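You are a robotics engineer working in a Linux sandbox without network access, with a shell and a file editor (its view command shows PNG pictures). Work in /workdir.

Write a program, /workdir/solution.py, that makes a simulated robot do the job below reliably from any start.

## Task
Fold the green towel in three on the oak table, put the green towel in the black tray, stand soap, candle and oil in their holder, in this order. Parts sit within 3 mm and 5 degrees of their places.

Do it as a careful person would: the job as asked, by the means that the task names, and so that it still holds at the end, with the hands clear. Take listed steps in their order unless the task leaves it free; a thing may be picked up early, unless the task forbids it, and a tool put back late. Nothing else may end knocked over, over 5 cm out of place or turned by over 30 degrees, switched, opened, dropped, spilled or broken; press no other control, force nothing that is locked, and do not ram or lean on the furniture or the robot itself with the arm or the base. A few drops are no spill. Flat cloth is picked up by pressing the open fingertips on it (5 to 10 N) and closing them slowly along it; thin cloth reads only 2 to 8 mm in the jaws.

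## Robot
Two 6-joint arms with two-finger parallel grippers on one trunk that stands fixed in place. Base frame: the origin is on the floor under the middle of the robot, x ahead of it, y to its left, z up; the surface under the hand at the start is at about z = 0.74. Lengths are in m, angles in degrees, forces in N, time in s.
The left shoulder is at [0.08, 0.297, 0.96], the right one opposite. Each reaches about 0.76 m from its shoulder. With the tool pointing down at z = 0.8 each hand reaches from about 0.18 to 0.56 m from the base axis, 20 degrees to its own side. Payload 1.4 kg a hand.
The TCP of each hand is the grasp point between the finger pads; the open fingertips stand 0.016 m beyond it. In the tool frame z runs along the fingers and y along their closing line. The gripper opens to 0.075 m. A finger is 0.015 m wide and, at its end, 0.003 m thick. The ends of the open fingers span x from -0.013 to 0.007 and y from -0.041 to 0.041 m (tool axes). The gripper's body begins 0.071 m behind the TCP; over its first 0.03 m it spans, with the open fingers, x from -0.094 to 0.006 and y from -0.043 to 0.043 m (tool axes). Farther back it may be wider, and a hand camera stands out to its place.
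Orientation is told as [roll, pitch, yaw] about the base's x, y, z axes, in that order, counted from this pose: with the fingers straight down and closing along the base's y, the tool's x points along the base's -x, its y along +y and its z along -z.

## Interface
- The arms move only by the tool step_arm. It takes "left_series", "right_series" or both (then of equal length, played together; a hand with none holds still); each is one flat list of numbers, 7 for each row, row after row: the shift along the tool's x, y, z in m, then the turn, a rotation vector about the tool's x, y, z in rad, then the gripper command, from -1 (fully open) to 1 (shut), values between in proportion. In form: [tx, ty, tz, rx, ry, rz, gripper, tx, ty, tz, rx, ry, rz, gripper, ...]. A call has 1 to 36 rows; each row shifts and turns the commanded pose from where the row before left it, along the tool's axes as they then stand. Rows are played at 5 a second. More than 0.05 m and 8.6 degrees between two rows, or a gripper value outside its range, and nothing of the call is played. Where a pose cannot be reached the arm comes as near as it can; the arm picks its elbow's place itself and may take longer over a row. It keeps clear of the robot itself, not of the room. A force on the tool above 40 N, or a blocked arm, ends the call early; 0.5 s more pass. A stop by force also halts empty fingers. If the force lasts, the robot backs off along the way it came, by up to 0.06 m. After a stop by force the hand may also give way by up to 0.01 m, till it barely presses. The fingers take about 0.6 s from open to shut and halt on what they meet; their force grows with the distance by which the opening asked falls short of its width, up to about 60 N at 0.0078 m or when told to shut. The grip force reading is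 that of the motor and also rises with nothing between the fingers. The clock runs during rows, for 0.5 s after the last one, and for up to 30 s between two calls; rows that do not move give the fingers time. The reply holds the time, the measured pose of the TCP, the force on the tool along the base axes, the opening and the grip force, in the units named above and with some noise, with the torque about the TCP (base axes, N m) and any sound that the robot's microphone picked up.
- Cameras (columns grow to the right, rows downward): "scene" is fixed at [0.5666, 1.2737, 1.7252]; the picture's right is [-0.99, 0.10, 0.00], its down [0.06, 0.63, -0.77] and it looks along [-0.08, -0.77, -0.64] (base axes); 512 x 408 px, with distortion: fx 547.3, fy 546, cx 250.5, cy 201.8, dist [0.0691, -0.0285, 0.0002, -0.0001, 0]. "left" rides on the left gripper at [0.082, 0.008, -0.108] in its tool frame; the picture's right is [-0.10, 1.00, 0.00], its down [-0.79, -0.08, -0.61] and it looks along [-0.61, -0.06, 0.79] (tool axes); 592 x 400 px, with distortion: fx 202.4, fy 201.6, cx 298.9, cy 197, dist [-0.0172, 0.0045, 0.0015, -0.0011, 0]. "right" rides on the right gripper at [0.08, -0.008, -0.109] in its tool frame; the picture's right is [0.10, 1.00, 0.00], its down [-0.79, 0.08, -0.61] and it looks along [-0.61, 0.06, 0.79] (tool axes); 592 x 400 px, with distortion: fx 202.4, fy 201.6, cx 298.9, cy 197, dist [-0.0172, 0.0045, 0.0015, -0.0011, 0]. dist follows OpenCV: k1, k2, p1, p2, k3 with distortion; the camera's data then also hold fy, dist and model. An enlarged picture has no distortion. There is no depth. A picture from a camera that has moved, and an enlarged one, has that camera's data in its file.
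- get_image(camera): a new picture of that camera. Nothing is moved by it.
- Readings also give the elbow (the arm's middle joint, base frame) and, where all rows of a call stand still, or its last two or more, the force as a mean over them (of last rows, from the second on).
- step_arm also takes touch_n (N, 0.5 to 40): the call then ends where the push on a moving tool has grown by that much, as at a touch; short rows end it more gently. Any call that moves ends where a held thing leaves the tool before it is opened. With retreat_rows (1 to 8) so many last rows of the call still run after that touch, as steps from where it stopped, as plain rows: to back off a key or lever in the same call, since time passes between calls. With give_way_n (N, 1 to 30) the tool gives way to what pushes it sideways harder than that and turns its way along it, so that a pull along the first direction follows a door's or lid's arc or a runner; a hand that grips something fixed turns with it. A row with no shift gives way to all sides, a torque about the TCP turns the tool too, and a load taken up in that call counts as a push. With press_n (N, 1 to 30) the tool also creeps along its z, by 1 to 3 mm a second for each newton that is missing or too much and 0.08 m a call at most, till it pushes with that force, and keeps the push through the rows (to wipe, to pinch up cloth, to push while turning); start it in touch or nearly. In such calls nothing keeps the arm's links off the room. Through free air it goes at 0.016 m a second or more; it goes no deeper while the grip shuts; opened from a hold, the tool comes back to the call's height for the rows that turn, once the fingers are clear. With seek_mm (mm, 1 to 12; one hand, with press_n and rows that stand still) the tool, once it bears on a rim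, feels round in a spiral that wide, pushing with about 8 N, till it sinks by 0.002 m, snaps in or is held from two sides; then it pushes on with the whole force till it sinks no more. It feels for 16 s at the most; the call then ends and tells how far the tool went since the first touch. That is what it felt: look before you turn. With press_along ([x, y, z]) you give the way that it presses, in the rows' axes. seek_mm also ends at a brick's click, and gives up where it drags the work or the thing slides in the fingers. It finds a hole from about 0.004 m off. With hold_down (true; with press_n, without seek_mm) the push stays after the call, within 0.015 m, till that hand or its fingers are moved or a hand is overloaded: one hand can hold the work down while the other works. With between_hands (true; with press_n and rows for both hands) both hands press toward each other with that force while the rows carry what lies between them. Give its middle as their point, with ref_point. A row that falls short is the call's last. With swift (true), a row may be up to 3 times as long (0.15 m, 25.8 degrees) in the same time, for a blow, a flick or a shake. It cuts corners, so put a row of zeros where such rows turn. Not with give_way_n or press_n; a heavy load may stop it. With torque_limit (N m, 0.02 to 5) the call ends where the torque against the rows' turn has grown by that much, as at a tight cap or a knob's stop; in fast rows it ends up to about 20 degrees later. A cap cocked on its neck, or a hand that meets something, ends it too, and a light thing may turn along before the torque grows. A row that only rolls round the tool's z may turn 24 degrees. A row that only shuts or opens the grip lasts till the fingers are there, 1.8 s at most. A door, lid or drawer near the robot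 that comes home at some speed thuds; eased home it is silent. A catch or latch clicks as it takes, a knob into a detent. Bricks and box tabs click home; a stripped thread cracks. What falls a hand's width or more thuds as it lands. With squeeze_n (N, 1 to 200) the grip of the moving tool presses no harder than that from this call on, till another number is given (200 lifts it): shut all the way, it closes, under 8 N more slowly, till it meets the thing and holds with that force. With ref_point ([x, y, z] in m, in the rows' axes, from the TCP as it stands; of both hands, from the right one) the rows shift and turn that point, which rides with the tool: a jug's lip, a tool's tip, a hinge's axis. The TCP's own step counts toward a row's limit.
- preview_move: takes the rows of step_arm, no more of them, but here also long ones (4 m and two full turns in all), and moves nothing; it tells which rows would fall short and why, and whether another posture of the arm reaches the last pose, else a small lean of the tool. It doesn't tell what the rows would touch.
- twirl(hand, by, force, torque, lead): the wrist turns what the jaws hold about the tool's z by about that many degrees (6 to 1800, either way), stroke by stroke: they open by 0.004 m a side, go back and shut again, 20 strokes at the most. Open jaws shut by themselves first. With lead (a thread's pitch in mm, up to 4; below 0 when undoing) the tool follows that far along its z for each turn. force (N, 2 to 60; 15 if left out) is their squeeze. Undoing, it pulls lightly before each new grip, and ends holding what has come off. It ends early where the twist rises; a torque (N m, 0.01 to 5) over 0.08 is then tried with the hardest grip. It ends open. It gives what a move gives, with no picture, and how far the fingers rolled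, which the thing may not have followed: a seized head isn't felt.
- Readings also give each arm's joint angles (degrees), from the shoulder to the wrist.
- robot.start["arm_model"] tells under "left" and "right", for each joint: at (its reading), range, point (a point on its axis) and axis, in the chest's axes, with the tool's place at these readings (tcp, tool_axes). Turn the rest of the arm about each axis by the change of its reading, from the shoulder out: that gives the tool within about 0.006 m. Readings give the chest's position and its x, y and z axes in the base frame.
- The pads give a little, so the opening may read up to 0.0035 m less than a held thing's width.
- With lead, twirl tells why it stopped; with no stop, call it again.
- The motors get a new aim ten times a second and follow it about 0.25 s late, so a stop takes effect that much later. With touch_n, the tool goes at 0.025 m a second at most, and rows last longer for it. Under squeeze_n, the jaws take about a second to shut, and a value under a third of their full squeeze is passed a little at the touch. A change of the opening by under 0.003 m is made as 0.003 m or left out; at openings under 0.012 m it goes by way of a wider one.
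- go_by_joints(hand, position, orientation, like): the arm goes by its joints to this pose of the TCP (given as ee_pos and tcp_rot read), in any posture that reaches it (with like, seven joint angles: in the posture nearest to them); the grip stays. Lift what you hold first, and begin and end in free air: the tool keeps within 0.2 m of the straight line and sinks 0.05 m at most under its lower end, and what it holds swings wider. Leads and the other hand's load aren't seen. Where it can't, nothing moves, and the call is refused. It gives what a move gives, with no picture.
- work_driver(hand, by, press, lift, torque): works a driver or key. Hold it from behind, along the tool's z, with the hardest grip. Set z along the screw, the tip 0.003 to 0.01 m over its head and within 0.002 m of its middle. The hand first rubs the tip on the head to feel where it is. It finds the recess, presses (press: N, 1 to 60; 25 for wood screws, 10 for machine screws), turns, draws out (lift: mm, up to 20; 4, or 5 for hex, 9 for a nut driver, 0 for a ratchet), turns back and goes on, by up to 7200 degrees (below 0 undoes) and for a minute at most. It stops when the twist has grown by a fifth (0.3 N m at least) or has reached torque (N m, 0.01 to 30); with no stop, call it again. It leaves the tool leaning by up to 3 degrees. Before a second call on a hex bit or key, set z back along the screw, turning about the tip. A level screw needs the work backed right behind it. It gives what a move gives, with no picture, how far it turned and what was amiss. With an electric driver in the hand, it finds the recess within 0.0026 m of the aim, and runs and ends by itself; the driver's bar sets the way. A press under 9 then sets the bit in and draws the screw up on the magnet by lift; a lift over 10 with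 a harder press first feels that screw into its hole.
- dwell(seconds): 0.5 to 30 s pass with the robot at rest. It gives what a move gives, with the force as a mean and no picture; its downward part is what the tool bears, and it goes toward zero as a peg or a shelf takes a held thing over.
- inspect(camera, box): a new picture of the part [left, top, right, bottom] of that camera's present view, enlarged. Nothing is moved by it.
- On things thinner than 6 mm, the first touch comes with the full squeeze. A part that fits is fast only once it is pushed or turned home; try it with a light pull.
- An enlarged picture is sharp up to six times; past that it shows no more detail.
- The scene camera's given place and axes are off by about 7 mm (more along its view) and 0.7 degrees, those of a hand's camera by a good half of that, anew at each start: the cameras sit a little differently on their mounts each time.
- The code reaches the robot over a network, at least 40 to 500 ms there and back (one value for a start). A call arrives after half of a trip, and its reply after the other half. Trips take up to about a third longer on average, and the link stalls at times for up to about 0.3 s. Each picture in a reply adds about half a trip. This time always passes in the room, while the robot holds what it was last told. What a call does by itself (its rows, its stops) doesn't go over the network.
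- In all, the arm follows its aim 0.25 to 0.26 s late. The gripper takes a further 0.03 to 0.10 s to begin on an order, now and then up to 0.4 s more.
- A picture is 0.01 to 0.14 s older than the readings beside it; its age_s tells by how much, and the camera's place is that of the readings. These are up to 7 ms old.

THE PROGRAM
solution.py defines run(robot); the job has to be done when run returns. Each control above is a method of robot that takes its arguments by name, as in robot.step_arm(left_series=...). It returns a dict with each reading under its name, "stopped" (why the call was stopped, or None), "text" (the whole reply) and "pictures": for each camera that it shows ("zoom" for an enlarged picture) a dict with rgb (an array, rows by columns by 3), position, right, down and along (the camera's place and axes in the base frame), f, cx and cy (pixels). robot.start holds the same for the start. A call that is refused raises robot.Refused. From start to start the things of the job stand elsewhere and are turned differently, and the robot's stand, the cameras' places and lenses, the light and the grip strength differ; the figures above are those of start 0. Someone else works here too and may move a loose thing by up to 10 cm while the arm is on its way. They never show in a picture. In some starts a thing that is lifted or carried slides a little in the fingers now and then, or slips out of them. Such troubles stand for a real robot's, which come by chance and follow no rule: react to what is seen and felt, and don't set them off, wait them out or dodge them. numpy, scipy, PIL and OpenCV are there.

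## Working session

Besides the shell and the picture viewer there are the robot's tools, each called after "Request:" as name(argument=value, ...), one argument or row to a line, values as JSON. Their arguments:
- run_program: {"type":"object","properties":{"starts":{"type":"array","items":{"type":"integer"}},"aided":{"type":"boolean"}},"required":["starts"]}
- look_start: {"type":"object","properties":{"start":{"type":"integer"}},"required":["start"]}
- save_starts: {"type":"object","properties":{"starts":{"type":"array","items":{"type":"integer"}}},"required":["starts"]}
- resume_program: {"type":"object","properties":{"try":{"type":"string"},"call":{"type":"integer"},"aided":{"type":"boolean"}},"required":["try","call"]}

Start 0 reads:
time: 0.0
left_ee_pos: [0.2958, 0.2623, 1.0098]
left_tcp_rot: [0.2, 0.1, 0.0]
left_ft_force: [-0.5, 1.2, -0.7]
left_wrist_torque: [0.01, -0.02, 0.02]
left_grip_width: 0.0751
left_grip_force: 0.0
left_joint angles: [7.8, 2.6, 0.0, 95.1, 82.4, 90.2, 7.8]
left_elbow: [0.092, 0.2959, 1.2241]
right_ee_pos: [0.2719, -0.0264, 0.9603]
right_tcp_rot: [0.3, 0.0, 0.2]
right_ft_force: [0.3, -0.9, -0.9]
right_wrist_torque: [0.02, -0.02, 0.0]
right_grip_width: 0.0751
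right_grip_force: 0.0
right_joint angles: [46.8, 22.6, 0.0, 81.9, 75.3, 89.8, 46.7]
right_elbow: [0.1429, -0.2109, 1.2041]
chest position: [-0.0, -0.0001, 0.9601]
chest axes: [[1.0, 0.0004, 0.0], [-0.0004, 1.0, 0.0], [0.0, 0.0, 1.0]]
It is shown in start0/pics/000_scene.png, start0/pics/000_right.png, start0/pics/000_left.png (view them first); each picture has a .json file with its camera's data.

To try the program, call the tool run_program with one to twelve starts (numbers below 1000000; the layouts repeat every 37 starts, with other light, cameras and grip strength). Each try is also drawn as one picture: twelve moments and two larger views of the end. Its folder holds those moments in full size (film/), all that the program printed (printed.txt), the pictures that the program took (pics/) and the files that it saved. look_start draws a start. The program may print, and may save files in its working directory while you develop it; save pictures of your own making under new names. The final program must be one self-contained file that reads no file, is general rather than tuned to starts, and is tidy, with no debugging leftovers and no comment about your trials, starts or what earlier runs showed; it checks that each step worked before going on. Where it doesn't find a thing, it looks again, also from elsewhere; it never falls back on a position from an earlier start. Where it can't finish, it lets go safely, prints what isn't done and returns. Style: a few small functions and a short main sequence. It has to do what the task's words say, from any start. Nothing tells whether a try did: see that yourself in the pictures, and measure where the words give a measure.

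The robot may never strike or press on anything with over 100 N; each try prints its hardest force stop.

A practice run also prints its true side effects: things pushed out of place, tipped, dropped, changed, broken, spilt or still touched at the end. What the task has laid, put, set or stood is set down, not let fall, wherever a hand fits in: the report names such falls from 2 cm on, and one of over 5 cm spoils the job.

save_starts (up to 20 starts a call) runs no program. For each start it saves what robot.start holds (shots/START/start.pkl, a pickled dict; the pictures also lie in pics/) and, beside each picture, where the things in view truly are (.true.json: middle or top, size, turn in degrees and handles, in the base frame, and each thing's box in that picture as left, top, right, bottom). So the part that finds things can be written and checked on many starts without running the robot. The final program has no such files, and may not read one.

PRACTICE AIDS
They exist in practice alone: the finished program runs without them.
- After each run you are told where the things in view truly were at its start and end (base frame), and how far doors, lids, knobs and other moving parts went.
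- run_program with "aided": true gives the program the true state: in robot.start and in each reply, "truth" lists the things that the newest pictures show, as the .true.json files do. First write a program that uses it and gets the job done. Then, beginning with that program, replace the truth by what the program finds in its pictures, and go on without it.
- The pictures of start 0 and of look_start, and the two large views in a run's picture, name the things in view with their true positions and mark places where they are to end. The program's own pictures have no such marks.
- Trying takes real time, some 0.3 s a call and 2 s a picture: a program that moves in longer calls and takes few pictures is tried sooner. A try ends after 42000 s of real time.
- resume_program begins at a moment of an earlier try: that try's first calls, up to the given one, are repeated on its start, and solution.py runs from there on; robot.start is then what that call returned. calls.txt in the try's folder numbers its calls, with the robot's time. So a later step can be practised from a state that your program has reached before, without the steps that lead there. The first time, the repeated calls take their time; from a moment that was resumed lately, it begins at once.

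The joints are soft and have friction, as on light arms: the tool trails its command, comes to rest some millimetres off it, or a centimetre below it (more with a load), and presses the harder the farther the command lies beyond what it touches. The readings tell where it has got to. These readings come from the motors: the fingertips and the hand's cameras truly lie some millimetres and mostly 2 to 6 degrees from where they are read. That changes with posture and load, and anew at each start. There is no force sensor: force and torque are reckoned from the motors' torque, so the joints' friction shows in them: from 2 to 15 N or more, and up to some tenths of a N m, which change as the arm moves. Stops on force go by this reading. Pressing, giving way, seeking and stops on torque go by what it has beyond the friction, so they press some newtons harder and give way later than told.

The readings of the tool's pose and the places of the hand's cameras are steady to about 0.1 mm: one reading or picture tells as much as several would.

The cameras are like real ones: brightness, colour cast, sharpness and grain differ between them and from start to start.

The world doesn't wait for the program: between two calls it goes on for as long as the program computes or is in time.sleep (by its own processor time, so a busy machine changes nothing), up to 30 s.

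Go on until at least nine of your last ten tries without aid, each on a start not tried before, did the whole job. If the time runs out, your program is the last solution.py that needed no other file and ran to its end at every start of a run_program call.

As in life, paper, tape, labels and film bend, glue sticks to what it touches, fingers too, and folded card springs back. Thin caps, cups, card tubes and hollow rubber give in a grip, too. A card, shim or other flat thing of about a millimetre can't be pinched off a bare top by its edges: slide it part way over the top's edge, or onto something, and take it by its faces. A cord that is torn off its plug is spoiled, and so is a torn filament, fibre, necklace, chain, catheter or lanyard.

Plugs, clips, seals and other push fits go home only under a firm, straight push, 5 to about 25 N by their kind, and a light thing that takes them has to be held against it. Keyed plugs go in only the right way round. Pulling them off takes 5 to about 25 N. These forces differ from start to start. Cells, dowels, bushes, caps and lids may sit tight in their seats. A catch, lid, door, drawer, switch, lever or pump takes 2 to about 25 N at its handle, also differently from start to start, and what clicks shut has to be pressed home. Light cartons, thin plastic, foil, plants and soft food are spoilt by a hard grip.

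```bash
cd /workdir; ls -laR . | head -50; cat start0/pics/*.json; nproc; python -V
```

```text
.:
total 16
drwxr-xr-x  4 agent agent 4096 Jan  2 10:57 .
drwxr-xr-x 22 root  root  4096 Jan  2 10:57 ..
drwxr-xr-x  2 agent agent 4096 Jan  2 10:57 pics
drwxr-xr-x  3 agent agent 4096 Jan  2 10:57 start0

./pics:
total 8
drwxr-xr-x 2 agent agent 4096 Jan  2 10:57 .
drwxr-xr-x 4 agent agent 4096 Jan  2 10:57 ..

./start0:
total 12
drwxr-xr-x 3 agent agent 4096 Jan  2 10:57 .
drwxr-xr-x 4 agent agent 4096 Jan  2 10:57 ..
drwxr-xr-x 2 agent agent 4096 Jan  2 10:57 pics

./start0/pics:
total 880
drwxr-xr-x 2 agent agent   4096 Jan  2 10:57 .
drwxr-xr-x 3 agent agent   4096 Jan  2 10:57 ..
-rw-r--r-- 1 agent agent    275 Jan  1  1970 000_left.json
-rw-r--r-- 1 agent agent 308162 Jan  1  1970 000_left.png
-rw-r--r-- 1 agent agent    276 Jan  1  1970 000_right.json
-rw-r--r-- 1 agent agent 283864 Jan  1  1970 000_right.png
-rw-r--r-- 1 agent agent    277 Jan  1  1970 000_scene.json
-rw-r--r-- 1 agent agent 282064 Jan  1  1970 000_scene.png
{"position": [0.2132, 0.2707, 1.12], "right": [0.0966, 0.9953, 0.0053], "down": [0.7881, -0.0798, 0.6104], "along": [0.608, -0.0548, -0.7921], "f": 202.4, "cx": 298.9, "cy": 197.0, "fy": 201.6, "dist": [-0.0172, 0.0045, 0.0015, -0.0011, 0], "model": "radial", "age_s": 0.025}{"position": [0.192, -0.0358, 1.0696], "right": [-0.1012, 0.9948, 0.007], "down": [0.7865, 0.0757, 0.6129], "along": [0.6092, 0.0675, -0.7901], "f": 202.4, "cx": 298.9, "cy": 197.0, "fy": 201.6, "dist": [-0.0172, 0.0045, 0.0015, -0.0011, 0], "model": "radial", "age_s": 0.046}{"position": [0.5666, 1.2737, 1.7252], "right": [-0.9948, 0.1015, 0.0], "down": [0.0646, 0.6329, -0.7715], "along": [-0.0783, -0.7675, -0.6362], "f": 547.3, "cx": 250.5, "cy": 201.8, "fy": 546.0, "dist": [0.0691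, -0.0285, 0.0002, -0.0001, 0], "model": "radial", "age_s": 0.029}2
Python 3.13.15
```

View /workdir/start0/pics/000_scene.png

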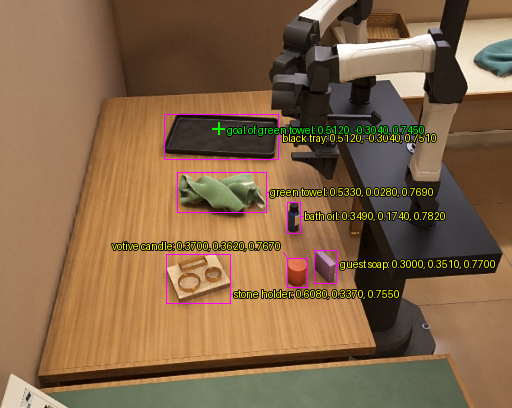

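View /workdir/start0/pics/000_right.png

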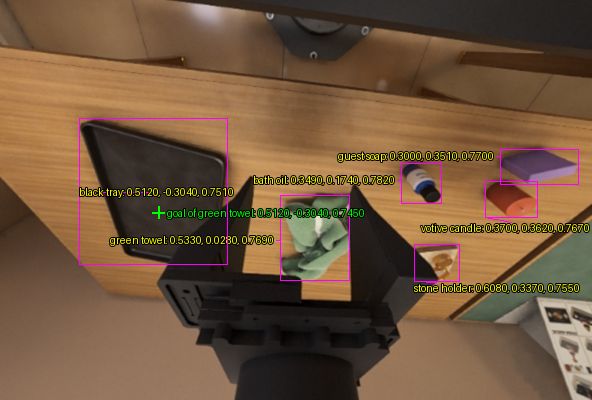

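View /workdir/start0/pics/000_left.png

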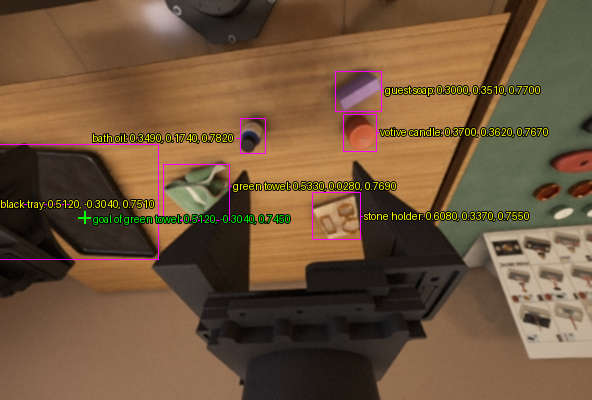

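Request:
save_starts(
  starts=[0,1,2,3,4,5,6,7,8,9,10,11,12,13,14,15,16,17,18,19],
)

```text
shots/0: start.pkl, pics/000_scene.true.json, pics/000_right.true.json, pics/000_left.true.json
shots/1: start.pkl, pics/000_scene.true.json, pics/000_right.true.json, pics/000_left.true.json
shots/2: start.pkl, pics/000_scene.true.json, pics/000_right.true.json, pics/000_left.true.json
shots/3: start.pkl, pics/000_scene.true.json, pics/000_right.true.json, pics/000_left.true.json
shots/4: start.pkl, pics/000_scene.true.json, pics/000_right.true.json, pics/000_left.true.json
shots/5: start.pkl, pics/000_scene.true.json, pics/000_right.true.json, pics/000_left.true.json
shots/6: start.pkl, pics/000_scene.true.json, pics/000_right.true.json, pics/000_left.true.json
shots/7: start.pkl, pics/000_scene.true.json, pics/000_right.true.json, pics/000_left.true.json
shots/8: start.pkl, pics/000_scene.true.json, pics/000_right.true.json, pics/000_left.true.json
shots/9: start.pkl, pics/000_scene.true.json, pics/000_right.true.json, pics/000_left.true.json
shots/10: start.pkl, pics/000_scene.true.json, pics/000_right.true.json, pics/000_left.true.json
shots/11: start.pkl, pics/000_scene.true.json, pics/000_right.true.json, pics/000_left.true.json
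shots/12: start.pkl, pics/000_scene.true.json, pics/000_right.true.json, pics/000_left.true.json
shots/13: start.pkl, pics/000_scene.true.json, pics/000_right.true.json, pics/000_left.true.json
shots/14: start.pkl, pics/000_scene.true.json, pics/000_right.true.json, pics/000_left.true.json
shots/15: start.pkl, pics/000_scene.true.json, pics/000_right.true.json, pics/000_left.true.json
shots/16: start.pkl, pics/000_scene.true.json, pics/000_right.true.json, pics/000_left.true.json
shots/17: start.pkl, pics/000_scene.true.json, pics/000_right.true.json, pics/000_left.true.json
shots/18: start.pkl, pics/000_scene.true.json, pics/000_right.true.json, pics/000_left.true.json
shots/19: start.pkl, pics/000_scene.true.json, pics/000_right.true.json, pics/000_left.true.json
```

Request:
look_start(
  start=1,
)

```text
time: 0.0
left_ee_pos: [0.2234, 0.5032, 0.9598]
left_tcp_rot: [0.6, 0.0, 0.1]
left_ft_force: [0.6, -0.1, 0.6]
left_wrist_torque: [0.03, -0.01, -0.02]
left_grip_width: 0.075
left_grip_force: 0.0
left_joint angles: [-44.2, 3.9, 0.0, 105.2, 70.6, 90.4, -44.1]
left_elbow: [0.087, 0.3262, 1.2229]
right_ee_pos: [0.321, -0.0915, 0.9601]
right_tcp_rot: [0.3, 0.0, 0.1]
right_ft_force: [-0.4, -1.1, 0.7]
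right_wrist_torque: [0.0, -0.02, -0.02]
right_grip_width: 0.075
right_grip_force: 0.0
right_joint angles: [34.3, 21.5, 0.0, 83.5, 74.8, 89.8, 34.2]
right_elbow: [0.156, -0.2341, 1.206]
chest position: [-0.0, -0.0001, 0.9602]
chest axes: [[1.0, 0.0, 0.0], [0.0, 1.0, 0.0], [0.0, 0.0, 1.0]]
pictures: runs/002_start1/pics/000_scene.png, runs/002_start1/pics/000_right.png, runs/002_start1/pics/000_left.png
```

```bash
cd /workdir; cat shots/0/pics/000_scene.true.json; echo; python -c "
import pickle
d=pickle.load(open('shots/0/start.pkl','rb'))
for k,v in d.items():
    if k=='pictures':
        for c,p in v.items(): print(c,{a:(b if a!='rgb' else b.shape) for a,b in p.items()})
    else: print(k,repr(v))
"; pip list 2>/dev/null
```

```text
{"time_s": 0.0, "things": [{"name": "green towel", "centre": [0.533, 0.028, 0.769], "corners": [[0.413, 0.082, 0.757], [0.448, -0.051, 0.765], [0.664, -0.047, 0.743], [0.644, 0.045, 0.743]], "top_z": 0.815, "own_corners": [[0.424, 0.092, 0.748], [0.53, 0.086, 0.743], [0.664, -0.047, 0.743], [0.528, 0.089, 0.75]], "lies_open": 0.19, "box": [177, 172, 266, 212]}, {"name": "oak table", "top": [0.585, -0.03, 0.74], "size": [1.18, 0.69], "yaw": 90.0}, {"name": "guest tray", "top": [0.512, -0.304, 0.745], "size": [0.22, 0.35], "yaw": -101.0}, {"name": "stone holder", "centre": [0.608, 0.337, 0.755], "size": [0.128, 0.109, 0.03], "yaw": -162.0, "tilt": 0, "foot_top_z": [0.74, 0.77], "box": [166, 254, 230, 303]}, {"name": "guest soap", "centre": [0.3, 0.351, 0.77], "size": [0.06, 0.018, 0.06], "yaw": -65.0, "tilt": 0, "foot_top_z": [0.74, 0.8], "box": [314, 250, 336, 283]}, {"name": "votive candle", "centre": [0.37, 0.362, 0.767], "size": [0.046, 0.046, 0.055], "yaw": -71.0, "tilt": 0, "foot_top_z": [0.74, 0.795], "box": [287, 258, 307, 287]}, {"name":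 "bath oil", "centre": [0.349, 0.174, 0.782], "size": [0.033, 0.033, 0.084], "yaw": -77.0, "tilt": 0, "foot_top_z": [0.74, 0.824], "box": [287, 202, 300, 233]}, {"name": "black tray", "centre": [0.512, -0.304, 0.751], "size": [0.23, 0.36, 0.022], "yaw": -101.0, "tilt": 0, "foot_top_z": [0.74, 0.762], "box": [164, 114, 278, 159]}]}
stopped None
text 'time: 0.0\nleft_ee_pos: [0.2958, 0.2623, 1.0098]\nleft_tcp_rot: [0.2, 0.1, 0.0]\nleft_ft_force: [-0.5, 1.2, -0.7]\nleft_wrist_torque: [0.01, -0.02, 0.02]\nleft_grip_width: 0.0751\nleft_grip_force: 0.0\nleft_joint angles: [7.8, 2.6, 0.0, 95.1, 82.4, 90.2, 7.8]\nleft_elbow: [0.092, 0.2959, 1.2241]\nright_ee_pos: [0.2719, -0.0264, 0.9603]\nright_tcp_rot: [0.3, 0.0, 0.2]\nright_ft_force: [0.3, -0.9, -0.9]\nright_wrist_torque: [0.02, -0.02, 0.0]\nright_grip_width: 0.0751\nright_grip_force: 0.0\nright_joint angles: [46.8, 22.6, 0.0, 81.9, 75.3, 89.8, 46.7]\nright_elbow: [0.1429, -0.2109, 1.2041]\nchest position: [-0.0, -0.0001, 0.9601]\nchest axes: [[1.0, 0.0004, 0.0], [-0.0004, 1.0, 0.0], [0.0, 0.0, 1.0]]'
time 0.0
left_ee_pos [0.2958, 0.2623, 1.0098]
left_tcp_rot [0.2, 0.1, 0.0]
left_ft_force [-0.5, 1.2, -0.7]
left_wrist_torque [0.01, -0.02, 0.02]
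left_grip_width 0.0751
left_grip_force 0.0
left_joint angles [7.8, 2.6, 0.0, 95.1, 82.4, 90.2, 7.8]
left_elbow [0.092, 0.2959, 1.2241]
right_ee_pos [0.2719, -0.0264, 0.9603]
right_tcp_rot [0.3, 0.0, 0.2]
right_ft_force [0.3, -0.9, -0.9]
right_wrist_torque [0.02, -0.02, 0.0]
right_grip_width 0.0751
right_grip_force 0.0
right_joint angles [46.8, 22.6, 0.0, 81.9, 75.3, 89.8, 46.7]
right_elbow [0.1429, -0.2109, 1.2041]
chest position [-0.0, -0.0001, 0.9601]
chest axes [[1.0, 0.0004, 0.0], [-0.0004, 1.0, 0.0], [0.0, 0.0, 1.0]]
scene {'position': array([0.5666, 1.2737, 1.7252]), 'right': array([-0.9948,  0.1015,  0.    ]), 'down': array([ 0.0646,  0.6329, -0.7715]), 'along': array([-0.0783, -0.7675, -0.6362]), 'f': 547.3, 'cx': 250.5, 'cy': 201.8, 'fy': 546.0, 'dist': array([ 0.0691, -0.0285,  0.0002, -0.0001,  0.    ]), 'model': 'radial', 'age_s': 0.029, 'rgb': (408, 512, 3)}
right {'position': array([ 0.192 , -0.0358,  1.0696]), 'right': array([-0.1012,  0.9948,  0.007 ]), 'down': array([0.7865, 0.0757, 0.6129]), 'along': array([ 0.6092,  0.0675, -0.7901]), 'f': 202.4, 'cx': 298.9, 'cy': 197.0, 'fy': 201.6, 'dist': array([-0.0172,  0.0045,  0.0015, -0.0011,  0.    ]), 'model': 'radial', 'age_s': 0.046, 'rgb': (400, 592, 3)}
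left {'position': array([0.2132, 0.2707, 1.12  ]), 'right': array([0.0966, 0.9953, 0.0053]), 'down': array([ 0.7881, -0.0798,  0.6104]), 'along': array([ 0.608 , -0.0548, -0.7921]), 'f': 202.4, 'cx': 298.9, 'cy': 197.0, 'fy': 201.6, 'dist': array([-0.0172,  0.0045,  0.0015, -0.0011,  0.    ]), 'model': 'radial', 'age_s': 0.025, 'rgb': (400, 592, 3)}
arm_model {'left': {'at': [7.82, 2.62, 0.0, 95.14, 82.38, 90.22, 7.8], 'range': [[-148.0, 173.0], [-88.0, 118.0], [0.0, 0.0], [2.0, 175.0], [-88.0, 88.0], [2.0, 178.0], [-118.0, 118.0]], 'point': [[0.06, 0.3, -0.0409], [0.0798, 0.2973, 0.0], [0.0798, 0.2973, 0.0], [0.0918, 0.2956, 0.2637], [0.3403, 0.2615, 0.2901], [0.3792, 0.2562, 0.216], [0.3401, 0.2617, 0.1808]], 'axis': [[0.0, 0.0, -1.0], [0.1361, 0.9907, 0.0], [0.0, 0.0, 0.0], [0.1361, 0.9907, 0.0], [0.1361, 0.9907, 0.0], [0.9907, -0.1361, -0.0024], [0.0019, -0.0042, 1.0]], 'slides': [False, False, False, False, False, False, False], 'tcp': [0.2958, 0.2622, 0.0499], 'tool_axes': [[-1.0, 0.0003, 0.0019], [0.0003, 1.0, 0.0042], [-0.0019, 0.0042, -1.0]]}, 'right': {'at': [46.82, 22.58, 0.0, 81.93, 75.26, 89.77, 46.68], 'range': [[-148.0, 173.0], [-88.0, 118.0], [0.0, 0.0], [2.0, 175.0], [-88.0, 88.0], [2.0, 178.0], [-118.0, 118.0]], 'point': [[0.06, -0.3, -0.0409], [0.0737, -0.2854, 0.0], [0.0737, -0.2854, 0.0], [0.143, -0.2115, 0.2438], [0.3156, -0.0276, 0.2405], [0.3429, 0.0015, 0.1667], [0.3158, -0.0271, 0.1312]], 'axis': [[0.0, 0.0, 1.0], [-0.7292, 0.6843, 0.0], [0.0, 0.0, 0.0], [-0.7292, 0.6843, 0.0], [-0.7292, 0.6843, 0.0], [-0.6843, -0.7292, -0.0041], [-0.0002, 0.0058, -1.0]], 'slides': [False, False, False, False, False, False, False], 'tcp': [0.2718, -0.0265, 0.0002], 'tool_axes': [[-1.0, -0.0026, 0.0002], [-0.0026, 1.0, 0.0058], [-0.0002, 0.0058, -1.0]]}}
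```

```bash
cd /workdir; mkdir -p tmp; python -c "
from PIL import Image
import numpy as np
for k in range(2):
  ims=[Image.open(f'shots/{i}/pics/000_scene.png') for i in range(k*10,k*10+10)]
  W=Image.new('RGB',(512*4,408*3))
  for i,im in enumerate(ims): W.paste(im,(512*(i%4),408*(i//4)))
  W.save(f'tmp/sheet{k}.png')
"
```

```text
(no output)
```

Request:
save_starts(
  starts=[20,21,22,23,24,25,26,27,28,29,30,31,32,33,34,35,36],
)

```text
shots/20: start.pkl, pics/000_scene.true.json, pics/000_right.true.json, pics/000_left.true.json
shots/21: start.pkl, pics/000_scene.true.json, pics/000_right.true.json, pics/000_left.true.json
shots/22: start.pkl, pics/000_scene.true.json, pics/000_right.true.json, pics/000_left.true.json
shots/23: start.pkl, pics/000_scene.true.json, pics/000_right.true.json, pics/000_left.true.json
shots/24: start.pkl, pics/000_scene.true.json, pics/000_right.true.json, pics/000_left.true.json
shots/25: start.pkl, pics/000_scene.true.json, pics/000_right.true.json, pics/000_left.true.json
shots/26: start.pkl, pics/000_scene.true.json, pics/000_right.true.json, pics/000_left.true.json
shots/27: start.pkl, pics/000_scene.true.json, pics/000_right.true.json, pics/000_left.true.json
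shots/28: start.pkl, pics/000_scene.true.json, pics/000_right.true.json, pics/000_left.true.json
shots/29: start.pkl, pics/000_scene.true.json, pics/000_right.true.json, pics/000_left.true.json
shots/30: start.pkl, pics/000_scene.true.json, pics/000_right.true.json, pics/000_left.true.json
shots/31: start.pkl, pics/000_scene.true.json, pics/000_right.true.json, pics/000_left.true.json
shots/32: start.pkl, pics/000_scene.true.json, pics/000_right.true.json, pics/000_left.true.json
shots/33: start.pkl, pics/000_scene.true.json, pics/000_right.true.json, pics/000_left.true.json
shots/34: start.pkl, pics/000_scene.true.json, pics/000_right.true.json, pics/000_left.true.json
shots/35: start.pkl, pics/000_scene.true.json, pics/000_right.true.json, pics/000_left.true.json
shots/36: start.pkl, pics/000_scene.true.json, pics/000_right.true.json, pics/000_left.true.json
```

View /workdir/tmp/sheet0.png

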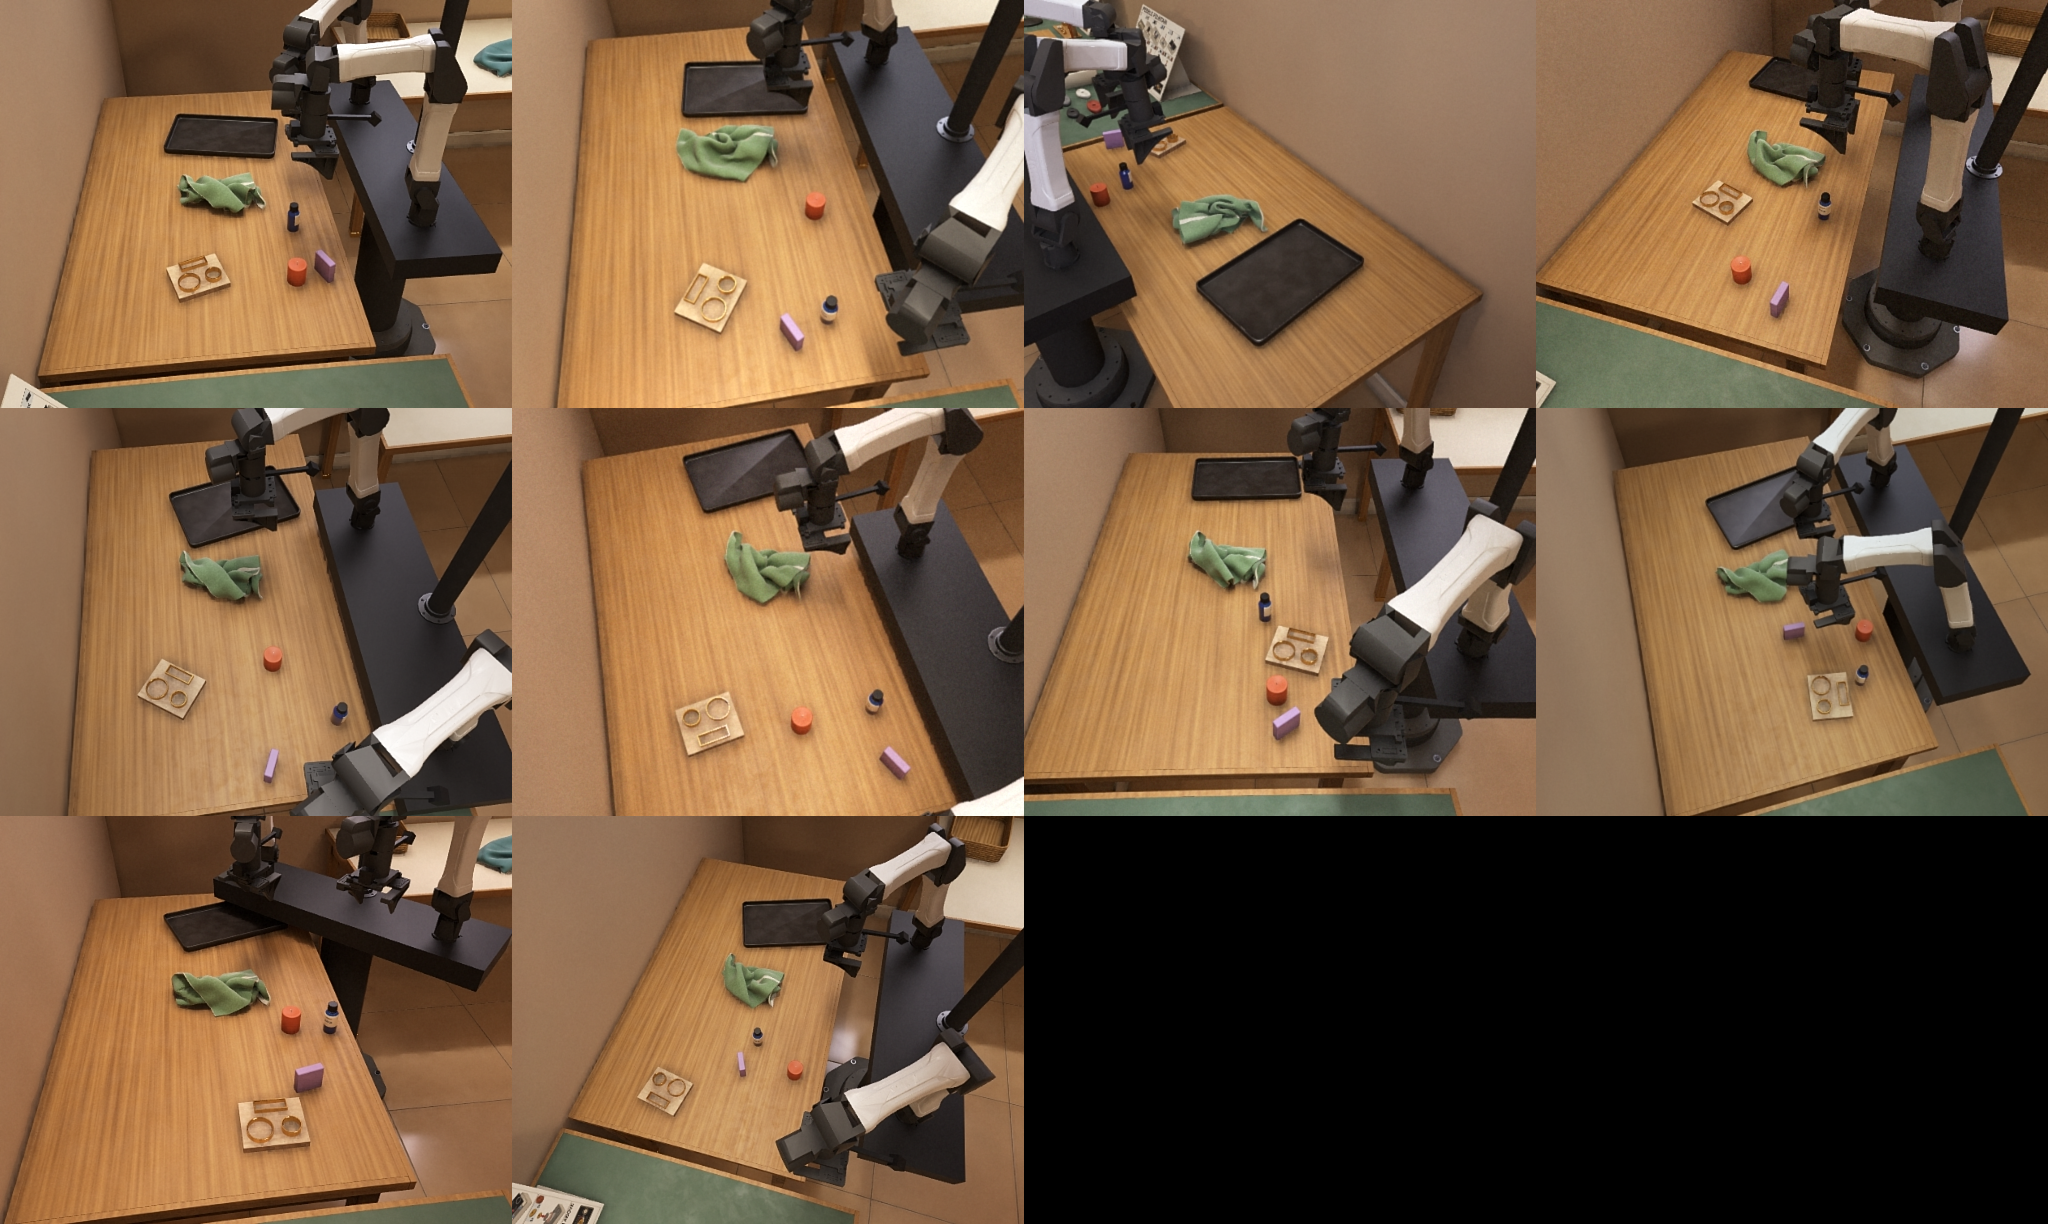

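```bash
cd /workdir; python -c "
import json,pickle
import numpy as np
for i in range(37):
    T={}
    for c in ['scene','left','right']:
        for t in json.load(open(f'shots/{i}/pics/000_{c}.true.json'))['things']: T.setdefault(t['name'],t)
    d=pickle.load(open(f'shots/{i}/start.pkl','rb'))
    print(i,'cam',d['pictures']['scene']['position'],d['pictures']['scene']['rgb'].shape,round(d['pictures']['scene']['f']),'L',d['left_ee_pos'],'R',d['right_ee_pos'])
    for n,t in T.items():
        if n=='green towel': print('    ',n,t['centre'],t['top_z'],t['lies_open'])
        elif n=='guest tray': pass
        else: print('    ',n,t.get('centre',t.get('top')),t['size'],t['yaw'])
" > tmp/all.txt; head -150 tmp/all.txt
```

```text
0 cam [0.5666 1.2737 1.7252] (408, 512, 3) 547 L [0.2958, 0.2623, 1.0098] R [0.2719, -0.0264, 0.9603]
     green towel [0.533, 0.028, 0.769] 0.815 0.19
     oak table [0.585, -0.03, 0.74] [1.18, 0.69] 90.0
     stone holder [0.608, 0.337, 0.755] [0.128, 0.109, 0.03] -162.0
     guest soap [0.3, 0.351, 0.77] [0.06, 0.018, 0.06] -65.0
     votive candle [0.37, 0.362, 0.767] [0.046, 0.046, 0.055] -71.0
     bath oil [0.349, 0.174, 0.782] [0.033, 0.033, 0.084] -77.0
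     black tray [0.512, -0.304, 0.751] [0.23, 0.36, 0.022] -101.0
1 cam [0.5612 0.7892 1.712 ] (408, 512, 3) 490 L [0.2234, 0.5032, 0.9598] R [0.321, -0.0915, 0.9601]
     green towel [0.487, -0.124, 0.762] 0.8 0.27
     oak table [0.535, -0.08, 0.74] [1.18, 0.69] 90.0
     stone holder [0.586, 0.298, 0.755] [0.128, 0.109, 0.03] -123.0
     guest soap [0.436, 0.409, 0.77] [0.06, 0.018, 0.06] -66.0
     votive candle [0.318, 0.108, 0.767] [0.046, 0.046, 0.055] 79.0
     bath oil [0.352, 0.379, 0.782] [0.033, 0.033, 0.084] 115.0
     black tray [0.424, -0.364, 0.751] [0.23, 0.36, 0.022] -96.0
     black pebble [0.36, 0.781, 0.748] [0.076, 0.043, 0.017] -93.0
     red pebble [0.445, 0.788, 0.749] [0.103, 0.05, 0.018] -95.0
2 cam [ 0.0278 -1.1614  1.5654] (408, 512, 3) 463 L [0.3184, 0.1039, 0.9821] R [0.3038, -0.137, 0.9602]
     green towel [0.449, -0.256, 0.768] 0.811 0.2
     oak table [0.485, -0.23, 0.74] [1.18, 0.69] 90.0
     stone holder [0.495, 0.221, 0.755] [0.128, 0.109, 0.03] 19.0
     guest soap [0.361, 0.308, 0.77] [0.06, 0.018, 0.06] 167.0
     votive candle [0.221, 0.019, 0.767] [0.046, 0.046, 0.055] 157.0
     bath oil [0.31, 0.051, 0.782] [0.033, 0.033, 0.084] 117.0
3 cam [0.2119 0.8986 1.5723] (408, 512, 3) 404 L [0.2915, 0.1631, 1.0081] R [0.3212, -0.0906, 0.9601]
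     green towel [0.495, 0.007, 0.765] 0.808 0.22
     oak table [0.585, -0.03, 0.74] [1.18, 0.69] 90.0
     stone holder [0.607, 0.215, 0.755] [0.128, 0.109, 0.03] 162.0
     guest soap [0.36, 0.471, 0.77] [0.06, 0.018, 0.06] -100.0
     votive candle [0.47, 0.422, 0.767] [0.046, 0.046, 0.055] 140.0
     bath oil [0.326, 0.18, 0.782] [0.033, 0.033, 0.084] 167.0
4 cam [0.4901 0.5617 1.8501] (408, 512, 3) 480 L [0.2801, 0.4345, 0.9861] R [0.3234, -0.2268, 0.9968]
     green towel [0.45, -0.233, 0.769] 0.815 0.18
     oak table [0.485, -0.23, 0.74] [1.18, 0.69] 90.0
     stone holder [0.61, 0.078, 0.755] [0.128, 0.109, 0.03] 145.0
     guest soap [0.4, 0.297, 0.77] [0.06, 0.018, 0.06] -114.0
     votive candle [0.356, 0.04, 0.767] [0.046, 0.046, 0.055] -137.0
     bath oil [0.227, 0.203, 0.782] [0.033, 0.033, 0.084] -74.0
     black pebble [0.31, 0.631, 0.748] [0.076, 0.043, 0.017] -93.0
     red pebble [0.395, 0.638, 0.749] [0.103, 0.05, 0.018] -95.0
     candle cup [0.48, 0.63, 0.746] [0.047, 0.047, 0.013] 90.0
     black tray [0.391, -0.51, 0.751] [0.23, 0.36, 0.022] -76.0
     grey pebble [0.311, 0.774, 0.749] [0.12, 0.053, 0.018] -86.0
     white pebble [0.394, 0.785, 0.748] [0.09, 0.047, 0.017] -84.0
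5 cam [0.592  0.431  1.9181] (408, 512, 3) 547 L [0.3066, 0.3733, 0.9576] R [0.2532, -0.3027, 0.9596]
     green towel [0.397, -0.396, 0.767] 0.812 0.21
     oak table [0.485, -0.33, 0.74] [1.18, 0.69] 90.0
     stone holder [0.618, -0.02, 0.755] [0.128, 0.109, 0.03] 7.0
     guest soap [0.258, 0.164, 0.77] [0.06, 0.018, 0.06] -63.0
     votive candle [0.42, 0.029, 0.767] [0.046, 0.046, 0.055] 154.0
     bath oil [0.253, 0.029, 0.782] [0.033, 0.033, 0.084] 84.0
     black pebble [0.309, 0.531, 0.748] [0.076, 0.043, 0.017] -93.0
     red pebble [0.395, 0.538, 0.749] [0.103, 0.05, 0.018] -95.0
     candle cup [0.48, 0.53, 0.746] [0.047, 0.047, 0.013] 90.0
     grey pebble [0.31, 0.674, 0.749] [0.12, 0.053, 0.018] -86.0
     white pebble [0.394, 0.685, 0.748] [0.09, 0.047, 0.017] -84.0
     tea light [0.555, 0.61, 0.748] [0.038, 0.038, 0.016] 90.0
     yellow pebble [0.48, 0.706, 0.748] [0.063, 0.04, 0.016] -88.0
6 cam [0.4714 0.8856 1.6473] (408, 512, 3) 467 L [0.2938, 0.5558, 0.9595] R [0.3185, -0.1017, 0.9602]
     green towel [0.605, -0.077, 0.766] 0.812 0.19
     stone holder [0.418, 0.226, 0.755] [0.128, 0.109, 0.03] 162.0
     guest soap [0.451, 0.429, 0.77] [0.06, 0.018, 0.06] 35.0
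     votive candle [0.47, 0.349, 0.767] [0.046, 0.046, 0.055] 36.0
     bath oil [0.495, 0.116, 0.782] [0.033, 0.033, 0.084] -87.0
     black pebble [0.459, 0.781, 0.748] [0.076, 0.043, 0.017] -93.0
     red pebble [0.545, 0.789, 0.749] [0.103, 0.05, 0.018] -95.0
7 cam [0.7019 0.8244 2.1467] (408, 512, 3) 547 L [0.3544, 0.1732, 0.9601] R [0.3226, -0.0847, 0.9602]
     green towel [0.499, -0.104, 0.767] 0.813 0.2
     oak table [0.535, -0.08, 0.74] [1.18, 0.69] 90.0
     stone holder [0.416, 0.319, 0.755] [0.128, 0.109, 0.03] 80.0
     guest soap [0.458, 0.11, 0.77] [0.06, 0.018, 0.06] 178.0
     votive candle [0.263, 0.16, 0.767] [0.046, 0.046, 0.055] 29.0
     bath oil [0.318, 0.295, 0.782] [0.033, 0.033, 0.084] 87.0
     black tray [0.41, -0.38, 0.751] [0.23, 0.36, 0.022] -78.0
8 cam [1.2432 0.5635 1.5205] (408, 512, 3) 469 L [0.2797, 0.1819, 1.0101] R [0.3108, -0.1234, 0.96]
     green towel [0.514, -0.101, 0.768] 0.825 0.19
     oak table [0.534, -0.152, 0.74] [1.18, 0.69] 45.0
     stone holder [0.771, 0.251, 0.755] [0.128, 0.109, 0.03] 135.0
     guest soap [0.642, 0.251, 0.77] [0.06, 0.018, 0.06] 148.0
     votive candle [0.506, 0.114, 0.767] [0.046, 0.046, 0.055] -49.0
     bath oil [0.453, 0.194, 0.782] [0.033, 0.033, 0.084] 94.0
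     black tray [0.209, -0.346, 0.751] [0.23, 0.36, 0.022] -117.0
9 cam [0.3513 0.6567 1.8358] (408, 512, 3) 371 L [0.2348, 0.4884, 0.9908] R [0.2692, -0.0491, 0.9952]
     green towel [0.592, -0.071, 0.766] 0.808 0.2
     stone holder [0.738, 0.379, 0.755] [0.128, 0.109, 0.03] -12.0
     guest soap [0.537, 0.248, 0.77] [0.06, 0.018, 0.06] 114.0
     votive candle [0.373, 0.225, 0.767] [0.046, 0.046, 0.055] -131.0
     bath oil [0.512, 0.148, 0.782] [0.033, 0.033, 0.084] -179.0
     black pebble [0.459, 0.781, 0.748] [0.076, 0.043, 0.017] -93.0
10 cam [0.6671 0.7282 1.746 ] (408, 512, 3) 452 L [0.3488, 0.1857, 0.96] R [0.3136, -0.116, 0.9962]
     green towel [0.401, -0.114, 0.768] 0.812 0.2
     oak table [0.535, -0.08, 0.74] [1.18, 0.69] 90.0
     stone holder [0.521, 0.131, 0.755] [0.128, 0.109, 0.03] 88.0
     guest soap [0.563, 0.296, 0.77] [0.06, 0.018, 0.06] -6.0
     votive candle [0.375, 0.419, 0.767] [0.046, 0.046, 0.055] -61.0
     bath oil [0.279, 0.32, 0.782] [0.033, 0.033, 0.084] -113.0
11 cam [ 0.4772 -1.1413  1.4713] (408, 512, 3) 394 L [0.353, 0.1795, 0.9597] R [0.3123, -0.1193, 0.96]
     green towel [0.382, -0.141, 0.77] 0.824 0.19
     oak table [0.485, -0.13, 0.74] [1.18, 0.69] 90.0
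     stone holder [0.561, 0.3, 0.755] [0.128, 0.109, 0.03] -90.0
     guest soap [0.314, 0.153, 0.77] [0.06, 0.018, 0.06] 59.0
     votive candle [0.432, 0.199, 0.767] [0.046, 0.046, 0.055] -56.0
     bath oil [0.393, 0.057, 0.782] [0.033, 0.033, 0.084] -24.0
     black tray [0.46, -0.472, 0.751] [0.23, 0.36, 0.022] -81.0
12 cam [ 0.7742 -1.0975  2.0228] (408, 512, 3) 420 L [0.3113, 0.2426, 0.9892] R [0.2725, -0.0279, 0.96]
     green towel [0.524, -0.047, 0.769] 0.812 0.19
     oak table [0.535, -0.08, 0.74] [1.18, 0.69] 90.0
     stone holder [0.476, 0.332, 0.755] [0.128, 0.109, 0.03] -138.0
     guest soap [0.291, 0.345, 0.77] [0.06, 0.018, 0.06] 80.0
     votive candle [0.333, 0.243, 0.767] [0.046, 0.046, 0.055] -171.0
     bath oil [0.349, 0.348, 0.782] [0.033, 0.033, 0.084] 150.0
13 cam [0.5762 0.809  1.676 ] (408, 512, 3) 495 L [0.2961, 0.1563, 1.0085] R [0.2712, -0.0354, 0.9875]
     green towel [0.469, -0.099, 0.765] 0.807 0.22
     oak table [0.535, -0.08, 0.74] [1.18, 0.69] 90.0
     stone holder [0.438, 0.415, 0.755] [0.128, 0.109, 0.03] 68.0
     guest soap [0.455, 0.261, 0.77] [0.06, 0.018, 0.06] 58.0
     votive candle [0.411, 0.117, 0.767] [0.046, 0.046, 0.055] -176.0
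     bath oil [0.289, 0.164, 0.782] [0.033, 0.033, 0.084] 98.0
14 cam [0.6454 0.4812 1.7241] (408, 512, 3) 465 L [0.2683, -0.0516, 0.9604] R [0.2584, -0.2987, 0.9598]
     green towel [0.451, -0.462, 0.771] 0.822 0.17
     oak table [0.535, -0.38, 0.74] [1.18, 0.69] 90.0
     stone holder [0.401, 0.046, 0.755] [0.128, 0.109, 0.03] 89.0
     guest soap [0.356, -0.156, 0.77] [0.06, 0.018, 0.06] -73.0
     votive candle [0.472, -0.171, 0.767] [0.046, 0.046, 0.055] -62.0
     bath oil [0.218, -0.051, 0.782] [0.033, 0.033, 0.084] 90.0
15 cam [0.6036 0.7628 1.795 ] (408, 512, 3) 474 L [0.3216, 0.228, 1.0131] R [0.2716, -0.0381, 0.9601]
     green towel [0.486, 0.015, 0.765] 0.804 0.2
     oak table [0.585, -0.03, 0.74] [1.18, 0.69] 90.0
     stone holder [0.476, 0.241, 0.755] [0.128, 0.109, 0.03] -175.0
     guest soap [0.312, 0.435, 0.77] [0.06, 0.018, 0.06] 80.0
     votive candle [0.431, 0.357, 0.767] [0.046, 0.046, 0.055] 164.0
     bath oil [0.523, 0.363, 0.782] [0.033, 0.033, 0.084] -167.0
16 cam [0.6653 0.7245 1.8013] (408, 512, 3) 492 L [0.3293, 0.2985, 0.9597] R [0.2713, -0.0216, 0.9606]
     green towel [0.402, -0.013, 0.768] 0.815 0.18
     stone holder [0.621, 0.27, 0.755] [0.128, 0.109, 0.03] 11.0
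     guest soap [0.254, 0.446, 0.77] [0.06, 0.018, 0.06] -29.0
     votive candle [0.433, 0.455, 0.767] [0.046, 0.046, 0.055] -173.0
     bath oil [0.279, 0.336, 0.782] [0.033, 0.033, 0.084] -2.0
17 cam [0.7629 0.7772 1.6422] (408, 512, 3) 390 L [0.2952, 0.1533, 1.0238] R [0.3147, -0.1115, 0.9956]
     green towel [0.509, -0.192, 0.771] 0.824 0.17
     oak table [0.585, -0.13, 0.74] [1.18, 0.69] 90.0
     stone holder [0.49, 0.367, 0.755] [0.128, 0.109, 0.03] -29.0
     guest soap [0.589, 0.128, 0.77] [0.06, 0.018, 0.06] -51.0
     votive candle [0.346, 0.417, 0.767] [0.046, 0.046, 0.055] -59.0
     bath oil [0.381, 0.166, 0.782] [0.033, 0.033, 0.084] 119.0
18 cam [ 0.7392 -1.1737  1.7179] (408, 512, 3) 329 L [0.3044, 0.3846, 0.9578] R [0.3228, -0.3338, 0.9601]
     green towel [0.404, -0.349, 0.767] 0.811 0.2
     oak table [0.535, -0.33, 0.74] [1.18, 0.69] 90.0
     stone holder [0.59, -0.019, 0.755] [0.128, 0.109, 0.03] 128.0
```

```bash
cd /workdir; python -c "
from PIL import Image
for k,r in enumerate([range(10,22),range(22,37)]):
  ims=[Image.open(f'shots/{i}/pics/000_scene.png') for i in r]
  W=Image.new('RGB',(512*4,408*((len(ims)+3)//4)))
  for i,im in enumerate(ims): W.paste(im,(512*(i%4),408*(i//4)))
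  W.save(f'tmp/sheet{k+1}.png')
"
python -c "
import json,pickle
import numpy as np
np.set_printoptions(precision=2,suppress=True)
for i in range(37):
    T={}
    for c in ['scene','left','right']:
        for t in json.load(open(f'shots/{i}/pics/000_{c}.true.json'))['things']: T.setdefault(t['name'],t)
    g=lambda n:(str(np.array(T[n].get('centre',T[n].get('top'))[:2]))+str(int(T[n].get('yaw',0)))).ljust(18) if n in T else '-'.ljust(18)
    print(str(i).ljust(2),*[g(n) for n in ['oak table','green towel','black tray','stone holder','guest soap','votive candle','bath oil']])
"
```

```text
0  [ 0.58 -0.03]90    [0.53 0.03]0       [ 0.51 -0.3 ]-101  [0.61 0.34]-162    [0.3  0.35]-65     [0.37 0.36]-71     [0.35 0.17]-77    
1  [ 0.54 -0.08]90    [ 0.49 -0.12]0     [ 0.42 -0.36]-96   [0.59 0.3 ]-123    [0.44 0.41]-66     [0.32 0.11]79      [0.35 0.38]115    
2  [ 0.48 -0.23]90    [ 0.45 -0.26]0     -                  [0.49 0.22]19      [0.36 0.31]167     [0.22 0.02]157     [0.31 0.05]117    
3  [ 0.58 -0.03]90    [0.49 0.01]0       -                  [0.61 0.21]162     [0.36 0.47]-100    [0.47 0.42]140     [0.33 0.18]167    
4  [ 0.48 -0.23]90    [ 0.45 -0.23]0     [ 0.39 -0.51]-76   [0.61 0.08]145     [0.4 0.3]-114      [0.36 0.04]-137    [0.23 0.2 ]-74    
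5  [ 0.48 -0.33]90    [ 0.4 -0.4]0       -                  [ 0.62 -0.02]7     [0.26 0.16]-63     [0.42 0.03]154     [0.25 0.03]84     
6  -                  [ 0.6  -0.08]0     -                  [0.42 0.23]162     [0.45 0.43]35      [0.47 0.35]36      [0.49 0.12]-87    
7  [ 0.54 -0.08]90    [ 0.5 -0.1]0       [ 0.41 -0.38]-78   [0.42 0.32]80      [0.46 0.11]178     [0.26 0.16]29      [0.32 0.29]87     
8  [ 0.53 -0.15]45    [ 0.51 -0.1 ]0     [ 0.21 -0.35]-117  [0.77 0.25]135     [0.64 0.25]148     [0.51 0.11]-49     [0.45 0.19]94     
9  -                  [ 0.59 -0.07]0     -                  [0.74 0.38]-12     [0.54 0.25]114     [0.37 0.23]-131    [0.51 0.15]-179   
10 [ 0.54 -0.08]90    [ 0.4  -0.11]0     -                  [0.52 0.13]88      [0.56 0.3 ]-6      [0.38 0.42]-61     [0.28 0.32]-113   
11 [ 0.48 -0.13]90    [ 0.38 -0.14]0     [ 0.46 -0.47]-81   [0.56 0.3 ]-90     [0.31 0.15]59      [0.43 0.2 ]-56     [0.39 0.06]-24    
12 [ 0.54 -0.08]90    [ 0.52 -0.05]0     -                  [0.48 0.33]-138    [0.29 0.34]80      [0.33 0.24]-171    [0.35 0.35]150    
13 [ 0.54 -0.08]90    [ 0.47 -0.1 ]0     -                  [0.44 0.41]68      [0.46 0.26]58      [0.41 0.12]-176    [0.29 0.16]98     
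14 [ 0.54 -0.38]90    [ 0.45 -0.46]0     -                  [0.4  0.05]89      [ 0.36 -0.16]-73   [ 0.47 -0.17]-62   [ 0.22 -0.05]90   
15 [ 0.58 -0.03]90    [0.49 0.01]0       -                  [0.48 0.24]-175    [0.31 0.43]80      [0.43 0.36]164     [0.52 0.36]-167   
16 -                  [ 0.4  -0.01]0     -                  [0.62 0.27]11      [0.25 0.45]-29     [0.43 0.46]-173    [0.28 0.34]-2     
17 [ 0.58 -0.13]90    [ 0.51 -0.19]0     -                  [0.49 0.37]-29     [0.59 0.13]-51     [0.35 0.42]-59     [0.38 0.17]119    
18 [ 0.54 -0.33]90    [ 0.4  -0.35]0     [ 0.48 -0.64]-107  [ 0.59 -0.02]128   [0.36 0.14]18      [ 0.32 -0.03]43    [0.37 0.05]8      
19 [0.54 0.02]90      [0.54 0.02]0       -                  [0.5  0.36]26      [0.31 0.49]32      [0.4  0.53]161     [0.3  0.28]68     
20 [ 0.58 -0.03]90    [ 0.54 -0.01]0     [ 0.48 -0.35]-103  [0.59 0.18]109     [0.28 0.41]-149    [0.36 0.15]83      [0.45 0.23]-89    
21 -                  [0.5  0.19]0       [ 0.51 -0.23]-103  [0.59 0.54]175     [0.37 0.33]121     [0.46 0.56]-11     [0.32 0.6 ]137    
22 [ 0.58 -0.23]90    [ 0.53 -0.27]0     [ 0.54 -0.5 ]-101  [0.58 0.24]-51     [0.32 0.18]5       [0.39 0.12]-1      [0.49 0.07]-47    
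23 [ 0.48 -0.33]90    [ 0.46 -0.38]0     [ 0.42 -0.67]-106  [ 0.51 -0.05]-3    [0.32 0.04]68      [ 0.26 -0.18]121   [ 0.33 -0.05]57   
24 [0.48 0.07]90      [0.46 0.05]0       [ 0.35 -0.34]-95   [0.45 0.55]66      [0.37 0.38]-162    [0.29 0.52]123     [0.2  0.48]176    
25 [ 0.58 -0.23]90    [ 0.56 -0.23]0     [ 0.46 -0.55]-106  [0.65 0.08]-125    [0.32 0.17]-110    [0.46 0.07]149     [0.46 0.28]73     
26 [ 0.48 -0.03]90    [ 0.48 -0.02]0     -                  [0.53 0.46]40      [0.3  0.26]95      [0.46 0.27]12      [0.39 0.32]170    
27 [ 0.54 -0.18]90    [ 0.54 -0.2 ]0     [ 0.43 -0.54]-103  [0.57 0.14]157     [0.29 0.08]9       [0.41 0.2 ]-159    [0.52 0.27]99     
28 -                  [ 0.51 -0.08]0     [ 0.5  -0.44]-100  [0.47 0.23]43      [0.28 0.4 ]-136    [0.39 0.37]-126    [0.31 0.28]146    
29 [0.48 0.17]90      [0.43 0.17]0       [ 0.38 -0.19]-68   [0.33 0.41]-9      [0.41 0.64]-24     [0.48 0.53]58      [0.52 0.65]152    
30 [ 0.54 -0.08]90    [ 0.49 -0.03]0     -                  [0.61 0.17]-73     [0.32 0.2 ]-63     [0.31 0.36]130     [0.52 0.34]-99    
31 [ 0.48 -0.03]90    [0.41 0.01]0       [ 0.47 -0.3 ]-93   [0.51 0.39]87      [0.36 0.1 ]63      [0.49 0.19]-101    [0.39 0.4 ]-76    
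32 [ 0.58 -0.03]90    [0.47 0.02]0       -                  [0.74 0.38]-46     [0.54 0.19]180     [0.34 0.38]-145    [0.35 0.3 ]-132   
33 [ 0.58 -0.13]90    [ 0.56 -0.19]0     [ 0.49 -0.41]-82   [0.68 0.25]-51     [0.47 0.19]133     [0.33 0.36]-93     [0.47 0.09]-100   
34 [ 0.58 -0.28]90    [ 0.5  -0.23]0     -                  [0.51 0.02]0       [0.35 0.04]-14     [0.41 0.15]152     [ 0.4  -0.03]-89  
35 [ 0.54 -0.08]90    [ 0.52 -0.13]0     -                  [0.6  0.23]120     [0.42 0.34]156     [0.3  0.41]-114    [0.45 0.08]-4     
36 [0.54 0.02]90      [0.54 0.01]0       [ 0.51 -0.35]-85   [0.55 0.2 ]82      [0.39 0.33]94      [0.45 0.4 ]136     [0.63 0.38]-65    
```

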